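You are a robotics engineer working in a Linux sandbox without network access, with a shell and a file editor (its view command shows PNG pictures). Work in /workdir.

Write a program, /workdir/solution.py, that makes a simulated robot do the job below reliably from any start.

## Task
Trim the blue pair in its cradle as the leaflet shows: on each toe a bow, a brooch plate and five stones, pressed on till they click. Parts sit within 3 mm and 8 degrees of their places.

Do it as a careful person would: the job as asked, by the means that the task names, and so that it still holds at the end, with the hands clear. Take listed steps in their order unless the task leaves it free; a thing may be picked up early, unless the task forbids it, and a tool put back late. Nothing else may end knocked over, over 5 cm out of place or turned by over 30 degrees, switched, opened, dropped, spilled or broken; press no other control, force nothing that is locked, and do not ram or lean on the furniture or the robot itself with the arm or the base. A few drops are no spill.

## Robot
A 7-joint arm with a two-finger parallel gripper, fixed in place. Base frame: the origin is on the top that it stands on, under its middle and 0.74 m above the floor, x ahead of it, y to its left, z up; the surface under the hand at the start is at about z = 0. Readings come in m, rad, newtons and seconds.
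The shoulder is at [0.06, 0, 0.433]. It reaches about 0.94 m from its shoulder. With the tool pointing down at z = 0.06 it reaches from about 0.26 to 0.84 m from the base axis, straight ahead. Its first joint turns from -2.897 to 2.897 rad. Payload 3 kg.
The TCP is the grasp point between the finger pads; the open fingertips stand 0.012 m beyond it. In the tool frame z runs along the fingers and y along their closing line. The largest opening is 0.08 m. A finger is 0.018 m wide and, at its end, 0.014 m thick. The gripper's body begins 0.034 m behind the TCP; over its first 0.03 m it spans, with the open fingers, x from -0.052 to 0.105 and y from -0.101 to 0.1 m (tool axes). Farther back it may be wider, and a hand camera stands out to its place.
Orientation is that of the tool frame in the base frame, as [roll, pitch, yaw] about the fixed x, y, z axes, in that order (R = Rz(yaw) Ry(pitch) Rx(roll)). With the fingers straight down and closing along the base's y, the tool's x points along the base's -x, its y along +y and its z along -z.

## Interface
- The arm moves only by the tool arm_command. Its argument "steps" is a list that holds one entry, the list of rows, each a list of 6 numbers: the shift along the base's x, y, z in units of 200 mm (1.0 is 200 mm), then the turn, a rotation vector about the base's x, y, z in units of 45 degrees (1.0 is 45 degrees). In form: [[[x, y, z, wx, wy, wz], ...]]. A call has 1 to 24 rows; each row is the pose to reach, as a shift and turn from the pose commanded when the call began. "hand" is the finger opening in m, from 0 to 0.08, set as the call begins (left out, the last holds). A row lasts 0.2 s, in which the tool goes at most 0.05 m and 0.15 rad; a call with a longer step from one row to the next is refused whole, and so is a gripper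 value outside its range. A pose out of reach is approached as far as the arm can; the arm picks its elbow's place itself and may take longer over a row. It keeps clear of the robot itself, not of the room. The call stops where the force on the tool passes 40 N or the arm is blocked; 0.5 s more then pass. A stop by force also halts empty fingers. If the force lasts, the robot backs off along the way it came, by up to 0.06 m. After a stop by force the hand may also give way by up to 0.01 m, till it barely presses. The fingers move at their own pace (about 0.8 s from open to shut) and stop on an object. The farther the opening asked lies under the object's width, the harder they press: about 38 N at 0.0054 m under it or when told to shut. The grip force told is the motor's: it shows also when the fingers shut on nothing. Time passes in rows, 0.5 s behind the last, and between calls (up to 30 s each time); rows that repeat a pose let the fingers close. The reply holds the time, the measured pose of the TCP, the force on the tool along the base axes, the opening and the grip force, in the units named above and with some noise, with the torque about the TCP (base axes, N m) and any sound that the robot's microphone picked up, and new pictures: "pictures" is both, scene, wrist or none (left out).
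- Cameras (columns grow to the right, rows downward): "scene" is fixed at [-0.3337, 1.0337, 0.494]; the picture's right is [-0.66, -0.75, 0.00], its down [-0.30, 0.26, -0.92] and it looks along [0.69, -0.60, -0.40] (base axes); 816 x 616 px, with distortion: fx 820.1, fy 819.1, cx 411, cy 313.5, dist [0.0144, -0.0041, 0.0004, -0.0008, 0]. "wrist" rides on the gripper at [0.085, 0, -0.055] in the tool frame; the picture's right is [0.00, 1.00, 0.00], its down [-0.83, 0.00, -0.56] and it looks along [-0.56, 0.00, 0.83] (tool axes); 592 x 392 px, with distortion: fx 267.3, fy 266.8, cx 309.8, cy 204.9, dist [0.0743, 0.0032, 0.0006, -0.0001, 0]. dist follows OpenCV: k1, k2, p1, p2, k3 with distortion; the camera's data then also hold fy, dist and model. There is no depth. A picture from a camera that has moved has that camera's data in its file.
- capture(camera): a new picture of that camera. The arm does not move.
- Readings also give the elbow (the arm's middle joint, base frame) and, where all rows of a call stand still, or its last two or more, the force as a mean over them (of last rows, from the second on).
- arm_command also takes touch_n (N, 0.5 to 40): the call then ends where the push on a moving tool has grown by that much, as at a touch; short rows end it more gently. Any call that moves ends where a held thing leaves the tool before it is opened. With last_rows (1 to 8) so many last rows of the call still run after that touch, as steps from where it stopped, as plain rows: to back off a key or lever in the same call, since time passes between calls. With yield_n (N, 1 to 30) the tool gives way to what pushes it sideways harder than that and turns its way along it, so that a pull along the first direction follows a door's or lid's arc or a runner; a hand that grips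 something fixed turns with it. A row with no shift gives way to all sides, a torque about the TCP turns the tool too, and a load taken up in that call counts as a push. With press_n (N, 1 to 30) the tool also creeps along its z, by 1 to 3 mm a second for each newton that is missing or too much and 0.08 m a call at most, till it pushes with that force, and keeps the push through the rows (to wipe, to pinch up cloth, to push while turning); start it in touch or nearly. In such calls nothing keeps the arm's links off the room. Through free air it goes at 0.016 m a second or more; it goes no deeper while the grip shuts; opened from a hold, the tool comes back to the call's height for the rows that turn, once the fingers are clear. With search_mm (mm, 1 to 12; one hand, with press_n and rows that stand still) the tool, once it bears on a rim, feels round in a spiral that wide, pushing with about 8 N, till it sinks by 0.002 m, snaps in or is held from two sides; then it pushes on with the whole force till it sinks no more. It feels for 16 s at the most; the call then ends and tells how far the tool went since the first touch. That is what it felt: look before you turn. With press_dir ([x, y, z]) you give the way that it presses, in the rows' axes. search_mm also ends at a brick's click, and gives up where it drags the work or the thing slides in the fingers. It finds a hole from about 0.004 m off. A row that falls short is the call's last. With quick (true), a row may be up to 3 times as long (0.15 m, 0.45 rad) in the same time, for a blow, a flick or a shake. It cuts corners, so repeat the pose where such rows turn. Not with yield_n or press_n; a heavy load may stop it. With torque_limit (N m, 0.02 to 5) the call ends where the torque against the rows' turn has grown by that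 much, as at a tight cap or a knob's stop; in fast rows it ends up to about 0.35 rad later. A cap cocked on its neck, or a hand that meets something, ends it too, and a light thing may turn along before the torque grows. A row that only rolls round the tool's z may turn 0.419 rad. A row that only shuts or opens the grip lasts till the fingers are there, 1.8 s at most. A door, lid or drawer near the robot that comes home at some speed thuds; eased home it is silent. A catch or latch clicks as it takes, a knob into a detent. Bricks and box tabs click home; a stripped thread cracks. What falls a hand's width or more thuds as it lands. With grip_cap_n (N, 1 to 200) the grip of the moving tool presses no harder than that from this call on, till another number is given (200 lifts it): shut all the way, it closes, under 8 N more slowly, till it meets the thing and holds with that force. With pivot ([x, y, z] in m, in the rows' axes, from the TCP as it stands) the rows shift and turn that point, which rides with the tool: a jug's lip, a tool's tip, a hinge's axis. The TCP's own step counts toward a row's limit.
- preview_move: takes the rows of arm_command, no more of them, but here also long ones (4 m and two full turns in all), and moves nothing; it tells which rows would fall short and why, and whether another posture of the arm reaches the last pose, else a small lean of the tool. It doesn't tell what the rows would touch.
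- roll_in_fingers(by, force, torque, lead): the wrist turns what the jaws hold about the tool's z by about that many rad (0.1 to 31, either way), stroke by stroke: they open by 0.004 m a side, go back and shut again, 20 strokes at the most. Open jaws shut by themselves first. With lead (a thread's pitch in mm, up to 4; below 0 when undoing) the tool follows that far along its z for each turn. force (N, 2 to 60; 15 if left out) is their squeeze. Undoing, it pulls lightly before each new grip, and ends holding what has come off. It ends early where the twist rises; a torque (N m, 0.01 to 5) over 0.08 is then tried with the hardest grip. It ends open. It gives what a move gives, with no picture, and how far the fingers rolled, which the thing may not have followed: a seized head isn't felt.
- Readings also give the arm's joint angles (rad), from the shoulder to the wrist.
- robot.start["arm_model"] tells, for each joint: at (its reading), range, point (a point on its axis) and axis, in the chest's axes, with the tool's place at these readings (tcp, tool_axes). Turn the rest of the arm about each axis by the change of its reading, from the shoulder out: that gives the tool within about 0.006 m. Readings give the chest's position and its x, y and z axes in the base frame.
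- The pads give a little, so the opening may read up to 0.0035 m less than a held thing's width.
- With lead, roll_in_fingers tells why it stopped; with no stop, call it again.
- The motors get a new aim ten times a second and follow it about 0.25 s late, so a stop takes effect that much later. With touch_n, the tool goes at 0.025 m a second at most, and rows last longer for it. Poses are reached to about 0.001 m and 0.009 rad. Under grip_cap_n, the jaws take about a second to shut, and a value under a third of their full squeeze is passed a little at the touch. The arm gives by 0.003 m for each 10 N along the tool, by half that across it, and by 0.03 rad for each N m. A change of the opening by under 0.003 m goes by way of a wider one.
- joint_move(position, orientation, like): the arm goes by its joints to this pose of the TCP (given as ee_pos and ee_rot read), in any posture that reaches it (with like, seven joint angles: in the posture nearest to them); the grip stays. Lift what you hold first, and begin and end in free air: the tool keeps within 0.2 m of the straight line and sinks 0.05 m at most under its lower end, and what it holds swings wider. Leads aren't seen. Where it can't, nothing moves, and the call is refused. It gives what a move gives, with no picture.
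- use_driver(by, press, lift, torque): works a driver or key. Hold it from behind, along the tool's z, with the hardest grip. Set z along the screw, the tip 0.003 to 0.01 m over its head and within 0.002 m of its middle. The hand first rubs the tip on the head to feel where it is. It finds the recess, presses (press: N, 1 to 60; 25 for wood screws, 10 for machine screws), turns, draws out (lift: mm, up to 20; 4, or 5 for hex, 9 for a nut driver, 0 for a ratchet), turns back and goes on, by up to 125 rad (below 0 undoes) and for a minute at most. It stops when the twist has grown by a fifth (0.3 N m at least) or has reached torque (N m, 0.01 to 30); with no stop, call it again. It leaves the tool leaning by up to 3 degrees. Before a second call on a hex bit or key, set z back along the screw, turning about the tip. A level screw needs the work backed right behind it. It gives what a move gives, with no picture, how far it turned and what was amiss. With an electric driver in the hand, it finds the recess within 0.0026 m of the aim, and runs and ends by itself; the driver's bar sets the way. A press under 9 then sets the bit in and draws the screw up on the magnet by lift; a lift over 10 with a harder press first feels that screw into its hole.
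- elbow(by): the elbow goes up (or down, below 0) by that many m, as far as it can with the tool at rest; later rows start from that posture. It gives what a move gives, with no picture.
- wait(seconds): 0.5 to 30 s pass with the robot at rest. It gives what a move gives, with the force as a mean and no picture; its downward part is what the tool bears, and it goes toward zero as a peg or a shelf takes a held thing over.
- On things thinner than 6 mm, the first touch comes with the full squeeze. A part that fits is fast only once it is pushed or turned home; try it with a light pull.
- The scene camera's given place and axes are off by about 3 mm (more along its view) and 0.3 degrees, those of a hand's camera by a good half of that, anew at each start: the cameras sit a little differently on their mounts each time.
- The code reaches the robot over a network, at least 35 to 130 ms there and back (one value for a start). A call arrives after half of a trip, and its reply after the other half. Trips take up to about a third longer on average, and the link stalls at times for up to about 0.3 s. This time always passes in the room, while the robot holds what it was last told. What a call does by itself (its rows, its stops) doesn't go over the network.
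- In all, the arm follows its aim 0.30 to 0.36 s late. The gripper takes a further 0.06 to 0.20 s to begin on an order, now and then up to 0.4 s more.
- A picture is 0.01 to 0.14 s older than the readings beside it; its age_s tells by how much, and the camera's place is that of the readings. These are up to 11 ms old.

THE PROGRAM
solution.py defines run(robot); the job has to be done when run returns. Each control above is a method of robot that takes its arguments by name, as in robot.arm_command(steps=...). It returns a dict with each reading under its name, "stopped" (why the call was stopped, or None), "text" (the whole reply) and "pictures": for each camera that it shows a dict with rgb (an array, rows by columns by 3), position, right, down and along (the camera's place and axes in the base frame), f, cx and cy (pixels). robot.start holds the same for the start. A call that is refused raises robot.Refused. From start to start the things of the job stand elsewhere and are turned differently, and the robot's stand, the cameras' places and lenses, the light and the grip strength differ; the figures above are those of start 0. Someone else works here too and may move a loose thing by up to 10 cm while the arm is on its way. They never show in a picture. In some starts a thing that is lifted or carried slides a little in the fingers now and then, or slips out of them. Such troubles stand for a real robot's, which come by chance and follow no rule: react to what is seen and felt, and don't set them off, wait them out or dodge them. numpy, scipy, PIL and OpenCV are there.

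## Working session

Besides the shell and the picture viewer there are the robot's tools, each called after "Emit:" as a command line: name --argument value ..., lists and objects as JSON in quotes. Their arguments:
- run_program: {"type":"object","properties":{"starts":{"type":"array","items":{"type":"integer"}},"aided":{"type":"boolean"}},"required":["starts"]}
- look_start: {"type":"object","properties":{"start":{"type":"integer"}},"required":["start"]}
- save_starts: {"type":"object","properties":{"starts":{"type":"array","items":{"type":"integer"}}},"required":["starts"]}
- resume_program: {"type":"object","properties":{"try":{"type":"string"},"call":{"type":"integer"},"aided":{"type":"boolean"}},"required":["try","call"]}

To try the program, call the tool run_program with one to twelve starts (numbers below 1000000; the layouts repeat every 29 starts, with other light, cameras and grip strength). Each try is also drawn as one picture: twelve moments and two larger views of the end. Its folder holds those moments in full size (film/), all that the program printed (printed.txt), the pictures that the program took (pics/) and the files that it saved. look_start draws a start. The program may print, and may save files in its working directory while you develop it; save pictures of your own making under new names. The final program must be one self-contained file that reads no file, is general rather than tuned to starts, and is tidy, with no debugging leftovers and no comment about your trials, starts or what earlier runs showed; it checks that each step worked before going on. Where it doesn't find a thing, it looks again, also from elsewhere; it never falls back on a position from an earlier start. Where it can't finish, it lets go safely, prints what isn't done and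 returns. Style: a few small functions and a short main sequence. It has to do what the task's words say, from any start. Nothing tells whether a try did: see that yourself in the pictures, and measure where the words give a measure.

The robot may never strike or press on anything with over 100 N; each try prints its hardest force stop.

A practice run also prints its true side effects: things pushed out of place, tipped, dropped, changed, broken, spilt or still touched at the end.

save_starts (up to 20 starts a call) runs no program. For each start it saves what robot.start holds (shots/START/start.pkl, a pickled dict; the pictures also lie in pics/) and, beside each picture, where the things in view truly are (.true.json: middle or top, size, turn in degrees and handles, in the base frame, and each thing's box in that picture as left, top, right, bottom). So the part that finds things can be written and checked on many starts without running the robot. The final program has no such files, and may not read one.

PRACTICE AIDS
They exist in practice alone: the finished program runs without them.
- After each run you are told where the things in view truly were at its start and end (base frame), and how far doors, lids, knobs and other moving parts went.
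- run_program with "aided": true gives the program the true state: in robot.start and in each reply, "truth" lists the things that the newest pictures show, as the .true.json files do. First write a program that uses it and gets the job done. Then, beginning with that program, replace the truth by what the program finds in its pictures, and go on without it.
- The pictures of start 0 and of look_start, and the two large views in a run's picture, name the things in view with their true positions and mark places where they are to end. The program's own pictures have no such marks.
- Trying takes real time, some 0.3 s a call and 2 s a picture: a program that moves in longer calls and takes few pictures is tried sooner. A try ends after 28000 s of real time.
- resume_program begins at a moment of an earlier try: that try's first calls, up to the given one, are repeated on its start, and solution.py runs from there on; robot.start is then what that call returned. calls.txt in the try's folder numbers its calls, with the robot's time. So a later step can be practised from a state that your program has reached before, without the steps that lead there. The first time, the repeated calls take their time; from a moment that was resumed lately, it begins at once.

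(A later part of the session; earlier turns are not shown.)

View /workdir/v/a.png

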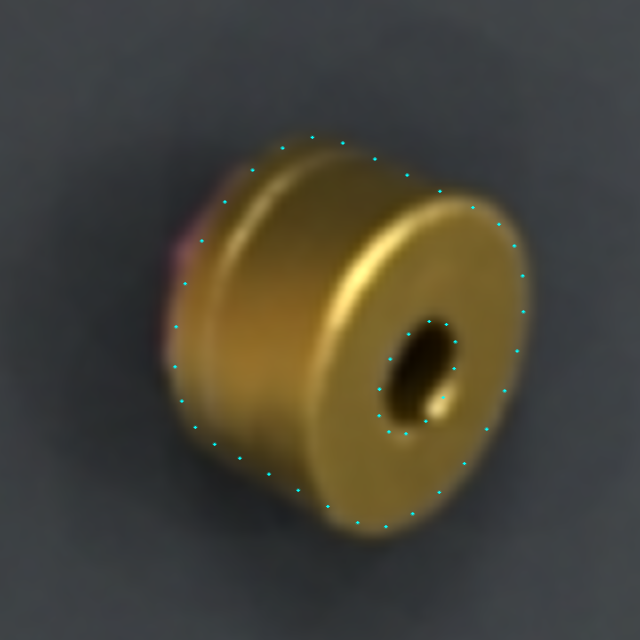

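```bash
cd /workdir; wc -l src/*; cat src/g_handle.py
```

```text
  116 src/a_geometry.py
  211 src/b_vision.py
  179 src/c_things.py
  216 src/d_arm.py
  208 src/e_bench.py
  238 src/f_find.py
  225 src/g_handle.py
  204 src/h_main.py
 1597 total
# ---------------------------------------------------------------- handling parts

LEANS = (0, 8, -8, 15, -15, 22, -22, 32, 45)
NUDGES = ((0, 0), (0.3, 1.1), (0.3, -1.1), (1.5, 0), (-1.5, 0), (0, 2.2), (0, -2.2), (0.3, 0))


def grip_at(tips, lean):
    """The hand's pose with its fingertips at a pose, leaning about their closing line."""
    hand = pose(pitch=lean)
    contact, lowest = apply(hand, [(np.clip(lean / 4, -9, 9), 0, -TIP), (9 * np.sign(lean), 0, -TIP)])
    return tips @ pose(-contact[0], 0, -lowest[2]) @ hand


def by_the_heel(grip):
    """A shoe that is held so is out of the camera's sight, and can only be moved aside."""
    return grip[0, 3] > 115


def seat_options(bench, part, grip, site, width, least=-1.0):
    """The ways to bring a part to its site with the hand at a given pose on the part."""
    hands = [site @ turn @ grip for turn in part.kind.turns if not by_the_heel(grip)]
    options = [(0, hand, min(width + 5, 80)) for hand in hands if tilt(hand) < 35]
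    return bench.ranked(options, least, ample=4, ignored=[part])


def uprighting_lean(held):
    """The hand's lean in which what it holds stands most upright."""
    return min(range(-22, 46), key=lambda lean: tilt(pose(pitch=lean) @ held))


def pick_options(bench, part, site=None):
    """Grips on a part; those that cannot seat it at the site without a new grip cost more."""
    kind, place, options = part.kind, part.place, []
    upright, holds, turns = bool(tilt(place) < 20), list(kind.holds), kind.turns
    if kind in STONES:
        holds = holds * upright + [(1, pose(x, 0, 1.8), *holds[0][2:]) for x in (0, 3, -3)]
    if not upright:
        lowest = apply(place, skin(kind.solid, 3))[:, 2].min()
        place = pose(*part.middle[:2], lowest, np.degrees(np.arctan2(place[1, 2], place[0, 2])))
        turns = [pose(), pose(yaw=180)] if tilt(part.place) < 135 else turns
    for (cost, tips, width, steepest), lean in product(holds, LEANS):
        if abs(lean) > steepest:
            continue
        grip, onward = grip_at(tips, lean), 0
        if upright and site is not None:
            onward = next(seat_options(bench, part, grip, site, width, 0.3), [20])[0]
        for turn, (slack, haste) in product(turns, ((15, 0), (7, 2))):
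            hand = place @ turn @ grip
            if not upright:
                held = inv(hand) @ part.place
                onward = tilt(pose(pitch=uprighting_lean(held)) @ held) / 2
            options.append((cost + haste + abs(lean) / 5 + onward, hand, min(width + slack, 80)))
    return options


def let_go(bench):
    """Open the fingers, and leave what they held where it is."""
    arm = bench.arm
    arm.ease()
    arm.grip(min(80, arm.width + 10))
    arm.load.hand_to(None)
    arm.load = None


def see_load(arm, reach):
    """How the held part sits in the hand's frame by the latest picture."""
    part = arm.load
    seeming = part.place @ arm.load_bias
    grip = inv(seeming) @ arm.place
    pivot = pose(*grip[:3, 3], heading(grip))
    slack = (0.6, 1, 3) if part.kind in STONES else (3, 1, 3, 1, 4, 0.5)
    place, quality = fit(moved(part.kind.shape, inv(pivot)), seeming @ pivot,
                         [arm.view(blanked=False)], slack, reach)
    if quality < 0.3:
        raise Setback(f'the {part.kind.name} is not between the fingers as it should be')
    return inv(arm.place) @ place @ inv(pivot) @ inv(arm.load_bias)


def check_load(arm):
    """Follow the held part if it has slid since it was gripped; tells whether it has."""
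    part = arm.load
    local = see_load(arm, 5)
    points = part.kind.shape[:, :3]
    slid = norm(apply(local, points) - apply(part.local, points), axis=1).mean()
    if slid > 0.7 + part.kind.radius / 80:
        part.local = local
    return part.local is local


def close_on(arm, kind, hand):
    """Go down round a part and shut the fingers on it."""
    opening = arm.width
    if not arm.feel_to(hand, 4, stride=4):
        arm.ease()
        if arm.place[2, 3] > hand[2, 3] + 2:
            raise Setback(f'the fingers met something above the {kind.name}')
        hand = raised(hand, max(0, arm.place[2, 3] + 1 - hand[2, 3]))
    arm.home_in(hand, weights=(0, 0, 1.3), tries=6)
    arm.grip(0, picture=True)
    if not 4 < opening - arm.width < 20:
        arm.grip(min(opening, 80))
        raise Setback(f'the fingers did not close on the {kind.name}')


def take_hold(bench, part, site=None):
    """Grip a part where it is; gives the pose that the hand aimed at."""
    arm, kind = bench.arm, part.kind
    ranked = bench.ranked(pick_options(bench, part, site), least=0.3, ample=5, ignored=[part])
    hand, opening = bench.choose(ranked, f'grip the {kind.name}')
    hover = raised(hand, 12 + 0.25 * kind.radius + 8 * (kind is GREEN_STONE or bool(part.parent)))
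    bench.go(hover, opening, picture=kind in SHOES)
    if kind in SHOES and fit(kind.shape, part.place, [arm.view()], (2, 2, 1, 1), 4)[1] < 0.3:
        raise Setback(f'the {kind.name} is not where it was')
    arm.home_in(hover)
    close_on(arm, kind, hand)
    return hand


def pick(bench, part, site=None):
    arm, hand = bench.arm, take_hold(bench, part, site)
    grip, miss = inv(part.place) @ hand, inv(arm.place) @ hand
    part.local = pose(miss[0, 3], 0, miss[2, 3], pitch=angles(miss)[1]) @ inv(grip)
    part.parent, arm.load, arm.load_bias = arm, part, pose()
    if tilt(part.place) < 20 and not by_the_heel(grip):
        arm.load_bias = inv(part.local) @ see_load(arm, 4)
    arm.rise(25)


def turn_square(bench, part, lift):
    """Turn a bow or plate square on its post, lifted a little off what it lies on."""
    arm = bench.arm
    goal = raised(part.place @ pose(yaw=-askew(bench, part)), lift)
    take_hold(bench, part)
    arm.follow([goal @ inv(part.place) @ arm.aim] * 3)
    arm.grip(min(80, arm.width + 10))
    arm.rise(40)


def free_spots(bench):
    """The ways to stand the held part on the mat as upright as can be, with room for a new grip."""
    arm, part, mat = bench.arm, bench.arm.load, bench.loose(MAT)[0].place
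    points, middle = bench.moving_points(), apply(inv(arm.place), part.middle)
    border, dislike_of_way = (5, 0.03) if part.kind in SHOES else (25, 0.005)
    lean, options = uprighting_lean(part.local), []
    for yaw in range(0, 360, 30):
        hand = pose(yaw=yaw, pitch=lean)
        hand[:3, 3] = *-apply(hand, middle)[:2], MAT_TOP + 3 - apply(hand, points)[:, 2].min()
        reach = np.abs(apply(hand, np.vstack(arm.load_parts()))[:, :2]).max(0) + border
        for spot in plan_grid(mat, (190, 486) - reach, 28).reshape(-1, 3):
            there = pose(*spot, heading(mat)) @ hand
            cost = abs(polar(there)[1] - 470) / 40 + dislike_of_way * apart(there, arm.place)
            options.append((cost, there, arm.width + 10))
    for option in bench.ranked(options, 1.5, 30, loaded=True):
        new_grip = option[1] @ part.local @ grip_at(part.kind.holds[0][1], 0)
        if part.kind not in SHOES or any(bench.ranked([(0, new_grip, 65)], 8, 10)):
            yield option


def set_down(bench):
    arm, part = bench.arm, bench.arm.load
    hand, _ = bench.choose(free_spots(bench), f'set the {part.kind.name} down')
    bench.go(raised(hand, 12))
    arm.feel_to(raised(hand, -8), 2)
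    let_go(bench)
    arm.rise(40)
    yaw = heading(part.place) if tilt(part.place) < 45 else 0
    part.local = pose(*part.place[:2, 3], MAT_TOP, yaw)


def lodge(arm, kind, hand):
    """Lower a shoe between its pegs and into its socket, feeling about if it bears beside them."""
    for nudge in NUDGES:
        if any(nudge):
            arm.rise(hand[2, 3] + kind.travel + 3 - arm.aim[2, 3])
            arm.travel([raised(hand @ pose(*nudge), kind.travel + 3)])
        arm.feel_to(raised(hand @ pose(*nudge), -5), 2)
        if arm.place[2, 3] < hand[2, 3] + 3:
            return
    raise Setback(f'the {kind.name} did not go into the cradle')


def press_on(arm, kind, hand):
    """Go down onto post or pin and push. If the part bears beside it, try anew, then feel round."""
    def proud():
        return arm.place[2, 3] - hand[2, 3]

    def perched():
        return proud() > kind.travel - 2.5 and not arm.clicked

    def home():
        return arm.clicked if kind in STONES else proud() < 1.5

    arm.clicked = False
    arm.feel_to(raised(hand, -6), 2.5)
    for _ in range(3):
        if perched():
            arm.travel([raised(hand, proud() + 3)])
            arm.feel_to(raised(hand, -6), 2.5)
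    if not home():
        arm.press(5)
    if perched():
        arm.press(10, search_mm=3)
    if not home():
        arm.press(kind.push)
    if not home():
        arm.ease()
    if not home() or proud() > 3:
        raise Setback(f'the {kind.name} did not go home')


def seat(bench, site):
    """Bring the held part to its site, press it home and let go."""
    arm, kind = bench.arm, bench.arm.load.kind
    for _ in range(3):
        ranked = seat_options(bench, arm.load, inv(arm.load.local), site, arm.width)
        hand, _ = bench.choose(ranked, f'seat the {kind.name}')
        hover = raised(hand, kind.travel + 6)
        bench.go(hover, picture=True)
        if not check_load(arm):
            break
    arm.home_in(hover)
    (lodge if kind in SHOES else press_on)(arm, kind, hand)
    let_go(bench)
```

```bash
cd /workdir; cat src/h_main.py; cat dev/z6.py; cat dev/ed.py; cat dev/inject.py
```

```text
# ---------------------------------------------------------------- the job

ATTEMPTS = 9


@dataclass(eq=False)
class Step:
    name: str
    kind: Kind
    host: object = None     # the step whose part this one's goes on
    slot: np.ndarray = None
    part: Thing = None

    @property
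    def site(self):
        return self.host.part.place @ self.slot


def leaflet_steps(cradle):
    """Shoes, bows, brooch plates, pink stones, centre stones."""
    shoes = [Step(kind.name, kind, cradle, pose(-57.5, y, 18))
             for kind, y in zip(SHOES, (-55.8, 55.8))]
    bows = [Step(f'bow on the {shoe.name}', BOW, shoe, pose(z=45)) for shoe in shoes]
    plates = [Step(f'brooch plate on the {bow.host.name}', PLATE, bow, pose(z=6)) for bow in bows]
    stones = [Step(f'{kind.name} on the {plate.host.host.name}', kind, plate, pose(x, y, 3))
              for kind, places in ((PINK_STONE, PINS), (GREEN_STONE, [(0, 0)]))
              for plate in plates for x, y in places]
    return shoes + bows + plates + stones


def next_step(bench, steps):
    """The first open step. Of two shoes, the one nearer to the cradle, unless it lacks room."""
    def rank(step):
        for shoe in bench.loose(step.kind):
            options = pick_options(bench, shoe, step.site)
            cost = next(bench.ranked(options, 0.3, 5, ignored=[shoe]), [np.inf])[0]
            return cost > 20, norm(shoe.middle - step.host.part.middle)
        return True, np.inf

    pending = [step for step in steps if step.part is None]
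    return min((step for step in pending if step.kind in SHOES), key=rank, default=pending[0])


def hemmed_in(bench, stone, shoes):
    """Whether shoes in the cradle would leave the hand a much worse way to a stone, or none."""
    def best_cost():
        return next(bench.ranked(options, 0.3, 8, ignored=bench.loose(*STONES)), [np.inf])[0]

    options = pick_options(bench, stone)
    cost = best_cost()
    with bench.expecting(shoes):
        return best_cost() > cost + 6


def make_room(bench, shoes, attempt):
    """Before the shoes go in, move the stones that these would hem in."""
    with bench.expecting(shoes):
        if bench.arm.load:
            set_down(bench)
    if attempt:
        survey(bench)
    for lead in bench.loose(*STONES):
        if (lead in bench.things and lead.score > 0.25 and apart(lead.place, shoes[0].parent.place) < 270
                and hemmed_in(bench, lead, shoes)):
            for stone in examine_small(bench, lead)[:1]:
                pick(bench, stone)
                with bench.expecting(shoes):
                    set_down(bench)


def fetch(bench, kind, site):
    """Take a part of a kind in a grip that can seat it."""
    arm = bench.arm
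    for _ in range(4):
        if arm.load is None:
            part = locate(bench, kind)
            bench.barren += [part.middle] * (kind in STONES)
            pick(bench, part, site)
        if next(seat_options(bench, arm.load, inv(arm.load.local), site, arm.width), None):
            return arm.load
        set_down(bench)
    raise Setback(f'the {kind.name} could not be gripped so that it can be seated')


def misplacement(kind, site, place):
    """Distance and turn of a pose from a site, in shares of what is put up with."""
    turned = min(norm(turn_between(site @ turn, place)) for turn in kind.turns)
    most = (3.2, 2.3) if kind in SHOES else (2.8, 30 if kind in STONES else 7)
    return max(norm(site[:3, 3] - place[:3, 3]) / most[0], turned / most[1])


def verify_shoe(bench, shoe, step):
    """The pose of a shoe that was let go of, if it stands in its place."""
    bench.arm.rise(90)
    views = shoe_views(bench, shoe.place)
    place, quality = fit_shoe(views, shoe.kind, shoe.place)
    check_host(bench, step.host.part, views)
    if quality > 0.4 and misplacement(shoe.kind, step.site, place) < 1:
        return fit(shoe.kind.shape, step.site, views, (3, 3, 0, 2), 4)[0]
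    return None


def verify_trimming(bench, part, step):
    """The pose of a trimming that was let go of, if a first or second look shows it in its place."""
    kind = part.kind
    turn = min(kind.turns, key=lambda turn: norm(turn_between(step.site @ turn, part.place)))
    bench.arm.rise(50, picture=True)
    for again in (False, True):
        view = bench.look(part.middle, CLOSE, 15) if again else bench.arm.view()
        if again:
            with suppress(Setback):
                check_host(bench, step.host.part, [view])
        site = step.site @ turn
        place, quality = fit(kind.shape, site, [view], (2, 2, 0, 5), 4)
        if quality > 0.4 and misplacement(kind, site, place) < 1:
            return site if kind in STONES else place
    return None


def do_step(bench, steps, attempt):
    arm = bench.arm
    if arm.load and (attempt % 2 == 0 or arm.load.kind in SHOES):
        set_down(bench)
    if attempt and not arm.load:
        survey(bench, closely=attempt % 3 == 0)
    step = next_step(bench, steps)
    inspect(bench, step.host.part)
    part = fetch(bench, step.kind, step.site)
    seat(bench, step.site)
    place = (verify_shoe if step.kind in SHOES else verify_trimming)(bench, part, step)
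    if place is None:
        raise Setback(f'the {step.kind.name} does not sit in its place')
    part.parent = step.host.part
    part.seen_at(place)
    step.part = part


def straighten(bench, parts, lift, attempt):
    """Turn back the bows and plates that have turned on their posts as the stones went on."""
    for part in parts:
        for turns_left in (2, 1, 0):
            inspect(bench, part)
            if abs(askew(bench, part)) < 3.5 + attempt / 3:
                break
            if not turns_left:
                raise Setback(f'a {part.kind.name} stays askew')
            turn_square(bench, part, lift)


def recover(bench):
    """Get clear of whatever the hand has met, and note a part that it has lost."""
    arm = bench.arm
    arm.ease()
    if arm.lost_load:
        part, arm.load = arm.load, None
        part.hand_to(None)
        part.local[2, 3] = bench.floor(part.middle, trimmings=True)
    arm.follow(straight(arm.aim, raised(arm.aim, 25), 8))
    if not arm.load:
        bench.withdraw()


def retire(bench, attempt):
    if bench.arm.load:
        set_down(bench)
    bench.withdraw()


def persist(bench, action, *arguments):
    """Try something until it works; tells whether it has."""
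    troubles = Setback, bench.arm.robot.Refused
    for attempt in range(ATTEMPTS):
        try:
            action(bench, *arguments, attempt)
            return True
        except troubles as trouble:
            print(f'Setback: {trouble}')
        with suppress(*troubles):
            recover(bench)
    return False


def trim(bench, steps):
    """Take the steps, and square the trimmings before and after the centre stones; True if done."""
    for stage, lift in ((steps[:-2], 1.2), (steps, 0.0)):
        while any(step.part is None for step in stage):
            if not persist(bench, do_step, stage):
                return False
        square = persist(bench, straighten, [step.part for step in steps[2:6]], lift)
    return square


def run(robot):
    bench, cradle, done = Bench(robot), Step('cradle', CRADLE), False
    steps = leaflet_steps(cradle)
    if persist(bench, explore):
        cradle.part = bench.loose(CRADLE)[0]
        persist(bench, make_room, [Thing(step.kind, step.slot, cradle.part) for step in steps[:2]])
        done = trim(bench, steps)
    persist(bench, retire)
    undone = [step.name for step in steps if step.part is None] or ['squaring bows and plates']
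    print('Both shoes are trimmed.' if done else 'Not done: ' + ', '.join(undone))


import sys; sys.path.insert(0,'/workdir/dev')
from x1 import *
# tipped stone in 023_start37:381
r=Rec('023_start37'); b,F=mk(8); v=r.view(381); v.eye=r.log[381][1]['fits'][0][5]
for pts in fingers(80): v.hide(apply(v.hand,pts))
t=time.time(); f=sightings(b.__class__.__new__(b.__class__) if 0 else (b.forget(b.loose(*STONES)) or b),v,STONES,np.array([316,385,14.]),40)
print([(x.kind.name,x.middle,round(tilt(x.place)),round(x.score,2)) for x in f],time.time()-t)
x=f[0]; sh,_,rest=x.kind.fallen[1]; cv2.imwrite('/workdir/v/a.png',crop(v,[(sh,x.place@inv(rest))],x.middle,40,8)[...,::-1])
put(b,from_polar(50,450,200,45,0,0)); b.things.append(x)
o=next(b.ranked(pick_options(b,x),0.3,5,ignored=[x])); held=inv(o[1])@x.place; print(o[0],six(o[1]),tilt(pose(pitch=uprighting_lean(held))@held))
# far plates, and turning holds
for i in (28,27,0):
    b,F=mk(i); cr=b.loose(CRADLE)[0]; cst=Step('c',CRADLE); cst.part=cr; S=leaflet_steps(cst); b.forget(b.loose(*SHOES,BOW))
    P=b.loose(PLATE); b.things.append(Thing(RACK,F@pose(338,apply(inv(F),P[0].place[:3,3])[1],9)))
    for s in S[:4]: s.part=Thing(s.kind,s.slot,s.host.part); b.things.append(s.part)
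    for p in P:
        put(b,from_polar(20,450,200,45,0,0)); o=next(b.ranked(pick_options(b,p,S[4].site),0.3,5,ignored=[p]),None)
        print(i,'plate r',round(polar(p.place)[1]),o and (round(o[0]),six(inv(p.place)@o[1]),o[2]))
    for s in S[4:]: s.part=Thing(s.kind,s.slot@pose(yaw=8*(s.kind is PLATE)),s.host.part); b.things.append(s.part)
    for s in S[2:6]:
        o=next(b.ranked(pick_options(b,s.part),0.3,5,ignored=[s.part]),None); print('  ',s.name,round(askew(b,s.part)),o and (round(o[0]),six(inv(s.part.place)@o[1]),o[2]))
def sub(f,a,b,n=1):
    s=open(f).read(); assert s.count(a)>=1,(f,a); open(f,'w').write(s.replace(a,b) if n==0 else s.replace(a,b,n))
def between(f,a,b,new):
    s=open(f).read(); i=s.index(a); j=s.index(b,i+1) if b else len(s); open(f,'w').write(s[:i]+new+s[j:])
A,B,C,D,E_,F,G,H=['/workdir/src/'+x for x in('a_geometry.py','b_vision.py','c_things.py','d_arm.py','e_bench.py','f_find.py','g_handle.py','h_main.py')]
_po = press_on
_rng = np.random.default_rng()
def press_on(arm, kind, hand):
    if kind in STONES and _rng.random() < 0.5:
        a = _rng.uniform(0, 6.28); r = _rng.uniform(1.3, 2.4); d = pose(r * np.cos(a), r * np.sin(a))
        _say('INJECT', round(r, 1)); hand = d @ hand
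        arm.travel(straight(arm.aim, raised(hand, kind.travel + 6)))
    _say('press_on', kind.name, 'goal z', round(hand[2, 3], 1), 'off', np.round((arm.place - hand)[:2, 3], 1).tolist())
    _po(arm, kind, hand)
```

```bash
cd /workdir; cat src/a_geometry.py src/b_vision.py src/c_things.py
```

```text
"""Trim the blue pair in its cradle: shoes, bows, brooch plates, pink stones, centre stones.

Lengths are in mm and angles in degrees. A pose is a 4 x 4 matrix. The hand's frame has z up
along the fingers, y along their closing line, and the wrist camera on its -x side.
"""
from contextlib import contextmanager, suppress
from dataclasses import dataclass
from functools import cache
from heapq import heappop, heappush
from itertools import islice, product

import cv2
import numpy as np
from scipy import ndimage
from scipy.spatial.transform import Rotation

inv = np.linalg.inv
norm = np.linalg.norm


class Setback(Exception):
    """A step did not work out."""


# ---------------------------------------------------------------- poses and solids

def pose(x=0.0, y=0.0, z=0.0, yaw=0.0, pitch=0.0, roll=0.0):
    turn = Rotation.from_euler('ZYX', [yaw, pitch, roll], degrees=True)
    return frame(turn.as_matrix(), (x, y, z))


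def frame(axes, origin):
    place = np.eye(4)
    place[:3, :3], place[:3, 3] = axes, origin
    return place


def apply(place, points):
    return np.asarray(points) @ place[:3, :3].T + place[:3, 3]


def raised(place, height):
    return frame(place[:3, :3], place[:3, 3] + (0, 0, height))


def angles(place):
    """Yaw, pitch and roll."""
    return Rotation.from_matrix(place[:3, :3]).as_euler('ZYX', degrees=True)


def heading(place):
    return np.degrees(np.arctan2(-place[0, 1], place[1, 1]))


def tilt(place):
    return np.degrees(np.arccos(np.clip(place[2, 2], -1, 1)))


def turn_between(start, end):
    return Rotation.from_matrix(end[:3, :3] @ start[:3, :3].T).as_rotvec(degrees=True)


def apart(one, other):
    """Distance as seen from above."""
    return norm(one[:2, 3] - other[:2, 3])


def blend(start, end, share):
    turn = Rotation.from_rotvec(share * turn_between(start, end), degrees=True).as_matrix()
    return frame(turn @ start[:3, :3], start[:3, 3] + share * (end[:3, 3] - start[:3, 3]))


def wrapped(angle, low=-180.0):
    return (angle - low) % 360 + low


def box(x, y, z, rounding=0.0):
    """A box by its three ranges; rounding widens it all round in plan."""
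    ranges = np.array([x, y, z], float)
    return np.r_[ranges.mean(1), np.ptp(ranges, axis=1) / 2, rounding]


def pillar(x, y, radius, z):
    return box((x, x), (y, y), z, radius)


def gaps(boxes, points):
    """How far each point keeps from each box, in plan and in height; negative inside."""
    gap = np.abs(points[..., None, :] - boxes[:, :3]) - boxes[:, 3:6]
    plan = gap[..., :2]
    plan = norm(np.maximum(plan, 0), axis=-1) + np.minimum(plan.max(-1), 0) - boxes[:, 6]
    return plan, gap[..., 2]


def corners_of(block):
    """Points round the lower and upper rim of a box."""
    turns = np.radians(np.arange(15, 360, 30))
    outward = np.c_[np.cos(turns), np.sin(turns), 0 * turns]
    rim = np.sign(outward) * block[3:6] + outward * block[6]
    return block[:3] + np.vstack([rim + (0, 0, side * block[5]) for side in (-1, 1)])


def skin(boxes, spacing):
    """Points that cover the faces of boxes."""
    points = []
    for block in boxes:
        half = block[3:6] + (block[6], block[6], 0)
        ticks = [np.linspace(-1, 1, int(np.ceil(2 * size / spacing)) + 1) for size in half]
        grid = np.array(list(product(*ticks)))
        grid = grid[np.abs(grid).max(1) == 1]
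        if block[6]:
            grid[:, :2] /= np.maximum(norm(grid[:, :2], axis=1, keepdims=True), 1)
        points.append(block[:3] + grid * half)
    return np.vstack(points)


# ---------------------------------------------------------------- seeing outlines

# Weights on red, green and blue that set a colour off against what lies around it.
GOLD, YELLOW, PINK, GREEN = (0, 6, -9), (3, 1.5, -6.5), (3, -7.5, 4.5), (-3.3, 3.3, 0)
BLUE, WOOD, WHITE, DARK = (-3, 0, 3), (3, 0, -3), (0, 2.5, 2.5), (-1.2, -1.2, -1.2)


def outline(corners, colour, spacing, side=(0, 0), closed=True):
    """Points along the rim of a coloured face that lies to the left of the corners' run.

    A row holds the point, the outward normal, the colour, and how far outward and upward
    the side face runs that shares this colour.
    """
    corners = np.array(corners, float)
    ends = np.roll(corners, -1, 0) if closed else corners[1:]
    rows = []
    for start, end in zip(corners, ends):
        along = end - start
        count = max(1, round(norm(along) / spacing))
        normal = np.array([along[1], -along[0], 0]) / norm(along[:2])
        rows += [np.r_[start + along * (i + 0.5) / count, normal, colour, side]
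                 for i in range(count)]
    return np.array(rows)


def rectangle(x, y, z, length, width):
    return [(x + a * length / 2, y + b * width / 2, z)
            for a, b in ((1, -1), (1, 1), (-1, 1), (-1, -1))]


def arc(x, y, z, radius, start=0, end=345, count=24):
    return [(x + radius * np.cos(a), y + radius * np.sin(a), z)
            for a in np.radians(np.linspace(start, end, count))]


def moved(shape, place):
    return np.c_[apply(place, shape[:, :3]), shape[:, 3:6] @ place[:3, :3].T, shape[:, 6:]]


def contrast(inside, outside, colour):
    """About 1 or more where the inside has that colour and the outside has not."""
    return ((inside - outside) * colour).sum(-1) / ((inside + outside).sum(-1) / 3 + 20)


class View:
    """A picture with the pose of its camera (x right, y down, z along)."""

    def __init__(self, picture, eye=None):
        self.eye = self.given_eye(picture) if eye is None else eye
        self.rgb = cv2.GaussianBlur(picture['rgb'].astype(np.float32), (0, 0), 0.6)
        self.focal = np.array([picture['f'], picture.get('fy', picture['f'])])
        self.centre = np.array([picture['cx'], picture['cy']])
        self.lens = picture.get('dist', np.zeros(5))

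    @staticmethod
    def given_eye(picture):
        axes = np.array([picture['right'], picture['down'], picture['along']]).T
        return frame(Rotation.from_matrix(axes).as_matrix(), 1000 * np.array(picture['position']))

    def project(self, points):
        seen = apply(inv(self.eye), points)
        x, y = np.moveaxis(seen[..., :2] / np.maximum(seen[..., 2:], 1), -1, 0)
        k1, k2, p1, p2, k3 = self.lens
        r2 = np.minimum(x * x + y * y, 3)
        gain = 1 + r2 * (k1 + r2 * (k2 + r2 * k3)) + 2 * (p1 * y + p2 * x)
        return np.stack([x * gain + p2 * r2, y * gain + p1 * r2], -1) * self.focal + self.centre

    def colours(self, pixels):
        """The colours at an array of pixel places; nan outside the picture."""
        return cv2.remap(self.rgb, pixels.astype(np.float32), None, cv2.INTER_LINEAR,
                         borderValue=(np.nan,) * 3)

    def hide(self, points):
        """Blank what a convex body covers."""
        corners = np.clip(self.project(points), -5000, 5000).astype(np.int32)
        mask = cv2.fillConvexPoly(np.zeros(self.rgb.shape[:2], np.uint8), cv2.convexHull(corners), 1)
        self.rgb[mask > 0] = np.nan


def plan_grid(about, reach, step):
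    """Points of a level grid that reaches so far along a pose's x and y."""
    ticks = [step * np.arange(-(size // step), size // step + 1) for size in reach]
    return apply(about, np.stack(np.meshgrid(*ticks, 0, indexing='ij'), -1)[:, :, 0])


def peaks(score, spacing, least):
    """The cells of a score's local maxima, best first."""
    cells = np.argwhere((score == ndimage.maximum_filter(score, spacing)) & (score > least))
    return sorted(map(tuple, cells), key=lambda cell: -score[cell])


def scan(view, shape, about, reach, step, yaws, least, close=False):
    """Level poses within reach of a pose where the picture shows a shape, as (score, pose)."""
    shape = shape[::1 + len(shape) // 90]
    rim = int(norm(shape[:, :2], axis=1).max() / step) + 3
    grid = plan_grid(about, np.add(reach, (rim + 0.01) * step), step)
    rows, columns = np.subtract(grid.shape[:2], 2 * rim)

    @cache
    def layer(level, colour):
        rgb = view.colours(view.project(grid + (0, 0, level * step)))
        rgb = (rgb[:-1, :-1] + rgb[1:, :-1] + rgb[:-1, 1:] + rgb[1:, 1:]) / 4
        return np.stack([rgb @ np.float32(colour), rgb.mean(-1) + 10])

    @cache
    def edges(level, colour, across):
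        inside = layer(level, colour)
        outside = np.roll(inside, across, (1, 2))
        return np.nan_to_num(np.clip((inside[0] - outside[0]) / (inside[1] + outside[1]), -1, 1))

    best, best_yaw = np.full((rows, columns), -1.0), np.zeros((rows, columns))
    for yaw in yaws:
        turned = moved(shape, pose(yaw=yaw))
        if close:
            turned[:, :3] = silhouette(turned, apply(inv(about), view.eye[:3, 3]))
        layers = [(round(row[2] / step), tuple(row[6:9])) for row in turned.tolist()]
        inner, outer = (np.floor(turned[:, :2] / step + side * turned[:, 3:5]).astype(int) + rim
                        for side in (-1.4, 1.4))
        score = np.zeros((rows, columns), np.float32)
        for key, (i, j), across in zip(layers, inner.tolist(), (inner - outer).tolist()):
            score += edges(*key, tuple(across))[i:i + rows, j:j + columns]
        best_yaw[score > best] = yaw
        best = np.maximum(best, score)
    best /= len(shape)
    return [(best[i, j], pose(*grid[i + rim, j + rim], heading(about) + best_yaw[i, j]))
            for i, j in peaks(best, rim, least)]


def spots(view, colour, about, reach, least):
    """Where the picture shows a speck of a colour on a level, as (score, pose)."""
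    grid = plan_grid(about, reach, 2.0)
    rgb = cv2.GaussianBlur(view.colours(view.project(grid)), (5, 5), 1.0)
    ring = np.round(arc(0, 0, 0, 7, 0, 330, 12))[:, :2].astype(int)
    rises = [contrast(rgb, np.roll(rgb, shift, (0, 1)), np.float32(colour)) for shift in ring]
    score = np.sort(np.nan_to_num(rises), 0)[2]
    return [(score[cell], pose(*grid[cell])) for cell in peaks(score, 9, least)]


def silhouette(shape, eye):
    """The rim's points, or those across the side face where these stand farther out."""
    sight = eye - shape[:, :3]
    ahead = (sight * shape[:, 3:6]).sum(1)
    farther = shape[:, 9] * sight[:, 2] > shape[:, 10] * ahead
    side = shape[:, 9:10] * shape[:, 3:6] + shape[:, 10:] * (0, 0, 1)
    return shape[:, :3] + farther[:, None] * side


def find_edges(view, shape, place, reach):
    """Pair a placed shape's silhouette with the edges that the picture shows within reach of it.

    Gives the points that have an edge, the edges' pixels and normals, and the count in view.
    """
    eye = apply(inv(place), view.eye[:3, 3])
    points = silhouette(shape, eye)
    pixels = view.project(apply(place, points))
    along = view.project(apply(place, points + np.cross(shape[:, 3:6], (0, 0, 0.1)))) - pixels
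    normals = along[:, ::-1] * (1, -1) / norm(along, axis=1, keepdims=True)
    span = np.clip(reach * view.focal[0] / norm(eye), 2, 16)
    offsets = np.arange(-np.ceil(span) - 1.5, np.ceil(span) + 1.6, 0.5)
    profile = view.colours(pixels[:, None] + offsets[:, None] * normals[:, None])
    strength = contrast(profile[:, :-4], profile[:, 4:], shape[:, None, 6:9])
    in_view = np.isfinite(strength).all(1)
    rise = ((profile[:, :-4] - profile[:, 4:]) * shape[:, None, 6:9]).sum(-1)
    offsets, rows = offsets[2:-2], np.arange(len(shape))
    crest = (rise[:, 1:-1] >= rise[:, :-2]) & (rise[:, 1:-1] > rise[:, 2:])
    merit = crest * strength[:, 1:-1] * (1 - 0.5 * (offsets[1:-1] / span) ** 2)
    peak = 1 + np.nan_to_num(merit).argmax(1)
    keep = in_view & crest[rows, peak - 1] & (strength[rows, peak] > 0.22)
    before, at, after = (rise[rows, peak + k][keep] for k in (-1, 0, 1))
    shift = offsets[peak[keep]] + 0.25 * (before - after) / (before - 2 * at + after)
    return points[keep], pixels[keep] + shift[:, None] * normals[keep], normals[keep], in_view.sum()


def settle(misfit, step):
    """One robust Gauss-Newton update of parameters that are expected near 0, within about 1."""
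    miss = misfit(step)
    slope = np.array([(misfit(step + nudge) - miss) / 1e-3 for nudge in 1e-3 * np.eye(len(step))])
    change = np.zeros(len(step))
    for scale in (8, 4, 2, 1, 0.7, 0.7):
        weighted = slope / (1 + ((miss + change @ slope) / scale) ** 2)
        change = np.linalg.solve(weighted @ slope.T + np.eye(len(step)), -weighted @ miss - step)
    return step + change


def fit(shape, place, views, slack, reach=3.0, mount_slack=()):
    """Lay a shape on the edges that the views show; gives its pose and the share that matches.

    slack is how far each of pose()'s arguments may be off. With mount_slack the cameras'
    common mounting error is fitted too, and the views are corrected by it.
    """
    slack = np.r_[slack, np.zeros(6 - len(slack)), mount_slack]
    eyes = [view.eye for view in views]

    def misfit(step):
        change = step * slack
        trial, mount = place @ pose(*change[:6]), pose(*change[6:])
        misses = []
        for view, eye, (points, pixels, normals, _) in zip(views, eyes, edges):
            view.eye = eye @ mount
            misses.append(((view.project(apply(trial, points)) - pixels) * normals).sum(1))
        return np.concatenate(misses)

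    step, fitted = np.zeros(len(slack)), place
    for share in (1, 0.6, 0.3, 0.3):
        edges = [find_edges(view, shape, fitted, share * reach) for view in views]
        step = settle(misfit, step)
        fitted, misses = place @ pose(*(step * slack)[:6]), misfit(step)
    in_view = max(sum(found[3] for found in edges), len(shape) * len(views) / 3)
    return fitted, (np.abs(misses) < 1.2).sum() / in_view


# ---------------------------------------------------------------- the things of the job

@dataclass(eq=False)
class Kind:
    """What a sort of thing looks like and takes up, in a frame at the middle of its underside."""
    name: str
    shape: np.ndarray
    solid: list
    symmetry: int = 360     # the turn after which it looks the same
    step: float = 2.0       # grid on which it is looked for

    def __post_init__(self):
        self.solid = np.array(self.solid)
        self.corners = np.array([corners_of(block) for block in self.solid])
        self.radius = norm(self.shape[:, :2], axis=1).max()

    @property
    def yaws(self):
        return np.arange(0, self.symmetry, min(15, 1.5 * np.degrees(self.step / self.radius)))

    @property
    def turns(self):
        return [pose(yaw=yaw) for yaw in range(0, 360, self.symmetry)]


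@dataclass(eq=False)
class Part(Kind):
    holds: tuple = ()       # (cost, pose of the fingertips, width between them, greatest lean)
    travel: float = 0.0     # way from meeting its post, pin or socket until it is seated
    push: float = 10.0      # force that seats it, N
    fallen: tuple = ()      # (shape, yaws, pose) of the other ways in which it comes to rest


def shoe_kind(name, outward, sticker):
    """The frame lies under the post, with x towards the heel."""
    throat = [(45.3, -33.2, 24.2), (33.4, -31.9, 28.6), (22.3, -24.4, 36.7), (13.4, -11.7, 42.8),
              (10.6, -0.4, 43.8), (13.4, 10.3, 42.4), (20.8, 21.5, 37.7), (30.2, 29.5, 30.2),
              (41.2, 33.7, 23.7), (50.4, 34, 20.7)]
    throat = [(x, outward * y, z) for x, y, z in throat[::outward]]
    label = [(x, y, z + 0.3 * (x - 141.9)) for x, y, z in arc(141.9, outward * 0.9, 62.5, 11)]
    shape = np.vstack([outline(rectangle(0, 0, 44.5, 15.5, 21.5), GOLD, 2.4, side=(0, -5)),
                       outline(label, sticker, 3), outline(throat, BLUE, 4, closed=False)])
    profile = ((-66, -25, 22, 29), (-25, -9, 32, 39), (-9, 16, 37, 44.5), (16, 85, 38, 40),
               (85, 112, 28, 56), (112, 140, 30, 78), (140, 165, 29, 98), (165, 183, 23, 110))
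    solid = [box((start, end), (-side, side), (0, top)) for start, end, side, top in profile]
    holds = [(cost, pose(x, outward * y, z, -0.8 * outward), width, 0) for cost, x, y, z, width
             in ((0, 86, 3.3, 20, 50), (4, 88, 3.3, 26, 50), (15, 142, 1, 68, 57))]
    return Part(name, shape, solid + [box((-3, 3), (-3, 3), (0, 59.5))], step=3.0, holds=holds,
                travel=18.0)


def bow_kind():
    quarter = [(7.9, 0), (7.9, 8.5), (7.3, 8.6), (14.1, 30.9), (14.2, 33.4), (13, 36), (9.4, 37)]
    half = quarter + [(-x, y) for x, y in quarter[:0:-1]]
    rim = [(side * x, side * y, 6) for side in (1, -1) for x, y in half]
    solid = [box((-7.5, 7.5), (-9, 9), (0, 6)), box((-11, 11), (-22, 22), (0, 6))]
    solid += [box((-14, 14), sorted((side * 22, side * 37)), (0, 6)) for side in (1, -1)]
    return Part('bow', outline(rim, WHITE, 2, side=(0, -4.6)), solid, symmetry=180,
                holds=[(0, pose(z=1.2, yaw=90), 15, 22), (12, pose(z=1.2), 74, 15)], travel=14.5)


def plate_kind():
    lobe = outline(arc(12.1, 12.1, 3, 7.6, -90, 180, 18), GOLD, 2, side=(0, -3.3), closed=False)
    flank = outline([(11.8, -4.5, 3), (11.8, 4.5, 3)], GOLD, 2, side=(0, -3.3), closed=False)
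    shape = np.vstack([moved(np.vstack([lobe, flank]), pose(yaw=yaw)) for yaw in range(0, 360, 90)])
    solid = [pillar(x, y, radius, (0, top)) for x, y in PINS for radius, top in ((7.5, 3), (2, 8))]
    solid.append(box((-12, 12), (-12, 12), (0, 3)))
    holds = [(0, pose(z=-2.5), 37, 0), (8, pose(z=0.6), 37, 0), (6, pose(z=-3, yaw=45), 49, 32)]
    return Part('brooch plate', shape, solid, symmetry=90, step=1.5, holds=holds, travel=8.5)


def lying_shape(colour, girth, cup, gem):
    """A stone on its side, with the gem towards x and the frame under the middle of the cup."""
    def rim(x, radius, way):
        return [(x, way * y, z) for z, y, _ in arc(girth, 0, 0, radius, -74, 74, 6)]

    base, mouth = rim(-cup / 2, girth, -1), rim(cup / 2, girth, 1)
    girdle, table = rim(cup / 2, gem, -1), rim(cup / 2 + 0.53 * gem, 0.55 * gem, 1)
    runs = (([mouth[-1], *base, mouth[0]], GOLD), ([girdle[-1], *table, girdle[0]], colour),
            (mouth, GOLD), (girdle, colour))
    edges = [outline(run, tint, girth / 5, closed=False) for run, tint in runs]
    for edge in edges[:2]:
        edge[:, 10] = 2 * (girth - edge[:, 2])
    return np.vstack(edges)


def upturned_shape(girth, cup, bore, rest):
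    """A stone that rests on its gem and shows its bore."""
    rim = arc(0, 0, 0, girth, -83, 83, 12) + arc(0, 0, cup, girth, 97, 263, 12)
    return np.vstack([outline(apply(rest, run)[::-1], colour, girth / 4)
                      for run, colour in ((rim, GOLD), (arc(0, 0, 0, bore, 0, 330, 12), DARK))])


def stone_kind(name, colour, girth, cup, height, gem, bore, travel, holds):
    """A gem in a gold cup of some radius and height, with a bore underneath."""
    girdle = outline(arc(0, 0, cup, gem, 0, 350, 36), colour, gem, side=(-0.15 * gem, 0.38 * gem))
    on_head = np.vstack([outline(arc(0, 0, height, girth), GOLD, girth, side=(0, -cup)),
                         outline(arc(0, 0, height, bore), DARK, bore)])
    on_facet = pose(-0.37 * cup, 0, 0.73 * girth + 0.68 * cup, pitch=133)
    yaws = range(0, 360, 15)
    fallen = [(lying_shape(colour, girth, cup, gem), yaws, pose(-cup / 2, 0, girth, pitch=90)),
              (upturned_shape(girth, cup, bore, on_facet), yaws, on_facet),
              (on_head, [0], pose(z=height, pitch=180))]
    return Part(name, girdle, [pillar(0, 0, girth, (0, height))], symmetry=15, step=gem / 4,
                holds=[(0, tips, 2 * girth, 45) for tips in holds], travel=travel, push=20.0,
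                fallen=fallen)


def cradle_kind():
    """x points from the toes to the heels, y to the right shoe's side."""
    faces = [outline(arc(*spot, 11), colour, 6) for spot, colour in zip(STICKERS, (GREEN, YELLOW))]
    faces.append(outline(rectangle(0, 0, 18, 260, 230), WOOD, 12, side=(0, -18)))
    solid = [box((-130, 130), (-115, 115), (0, 18))]
    for y in (57.5, -57.5):
        faces.append(outline(rectangle(97, y, 26, 38, 38), DARK, 6, side=(0, -8)))
        solid.append(box((78, 116), (y - 19, y + 19), (0, 26)))
    solid += [pillar(-87.3, y, 5, (0, 36)) for y in (-85, -26.7, 26.7, 85)]
    return Kind('cradle', np.vstack(faces), solid, step=4.0)


def mat_kind():
    """x points away from the robot. Long edges that run on past the corners count against it."""
    faces = [outline(rectangle(0, 0, MAT_TOP, 380, 972), BLUE, 15)]
    for side, (start, end) in product((1, -1), ((500, 650), (-650, -500))):
        run = [(side * 190, side * start, MAT_TOP), (side * 190, side * end, MAT_TOP)]
        faces.append(outline(run, WOOD, 15, closed=False))
    return Kind('mat', np.vstack(faces), [box((-190, 190), (-486, 486), (-50, MAT_TOP))],
                symmetry=180, step=8.0)


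def leaflet_kind():
    """The frame lies at the middle of its foot; it leans back along x, towards a wall."""
    rim = [(60, 210, 104), (0, 210, 0), (0, -210, 0), (60, -210, 104)]
    sides = [outline(rim[k:k + 2], (-3, 0, 4), 5, closed=False) for k in (0, 2)]
    solid = [box((x, 220), (-213, 213), (0, 1.73 * x + 9)) for x in range(0, 155, 5)]
    return Kind('leaflet', np.vstack(sides + [outline(rim[1:3], WHITE, 15, closed=False)]),
                solid + [box((200, 400), (-2000, 2000), (0, 2000))], step=4.0)


PINS = ((12, 12), (-12, 12), (-12, -12), (12, -12))
STICKERS = ((-113, -92, 18), (-113, 92, 18))
MAT_TOP = 9.0
RACK = Kind('rack', outline(rectangle(0, 0, 3, 270, 55), WOOD, 6, side=(0, -3)),
            [box((-137, 137), (-28, 28), (0, 3)), box((-137, 137), (-11.5, 11.5), (0, 12))],
            symmetry=180, step=3.0)
MAT, LEAFLET, CRADLE = mat_kind(), leaflet_kind(), cradle_kind()
LEFT_SHOE, RIGHT_SHOE = shoe_kind('left shoe', -1, GREEN), shoe_kind('right shoe', 1, YELLOW)
BOW, PLATE = bow_kind(), plate_kind()
PINK_STONE = stone_kind('pink stone', PINK, girth=6.5, cup=7.9, height=11, gem=5.75, bore=2.4,
                        travel=4.5, holds=[pose(3, 0, 2), pose(-3, 0, 2)])
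GREEN_STONE = stone_kind('centre stone', GREEN, girth=9, cup=14, height=19, gem=7.7, bore=4.2,
                         travel=7.0, holds=[pose(z=11.7)])
SHOES, STONES = (LEFT_SHOE, RIGHT_SHOE), (PINK_STONE, GREEN_STONE)


@dataclass(eq=False)
class Thing:
    """A thing that lies loose, or rides on a parent: the cradle, another part or the arm."""
    kind: Kind
    local: np.ndarray
    parent: object = None
    score: float = 1.0      # how clearly it was seen

    @property
    def place(self):
        return self.local if self.parent is None else self.parent.place @ self.local

    @property
    def middle(self):
        return apply(self.place, self.kind.solid[:, :3].mean(0))

    def seen_at(self, place):
        self.local = place if self.parent is None else inv(self.parent.place) @ place

    def hand_to(self, parent):
        place, self.parent = self.place, parent
        self.seen_at(place)
```

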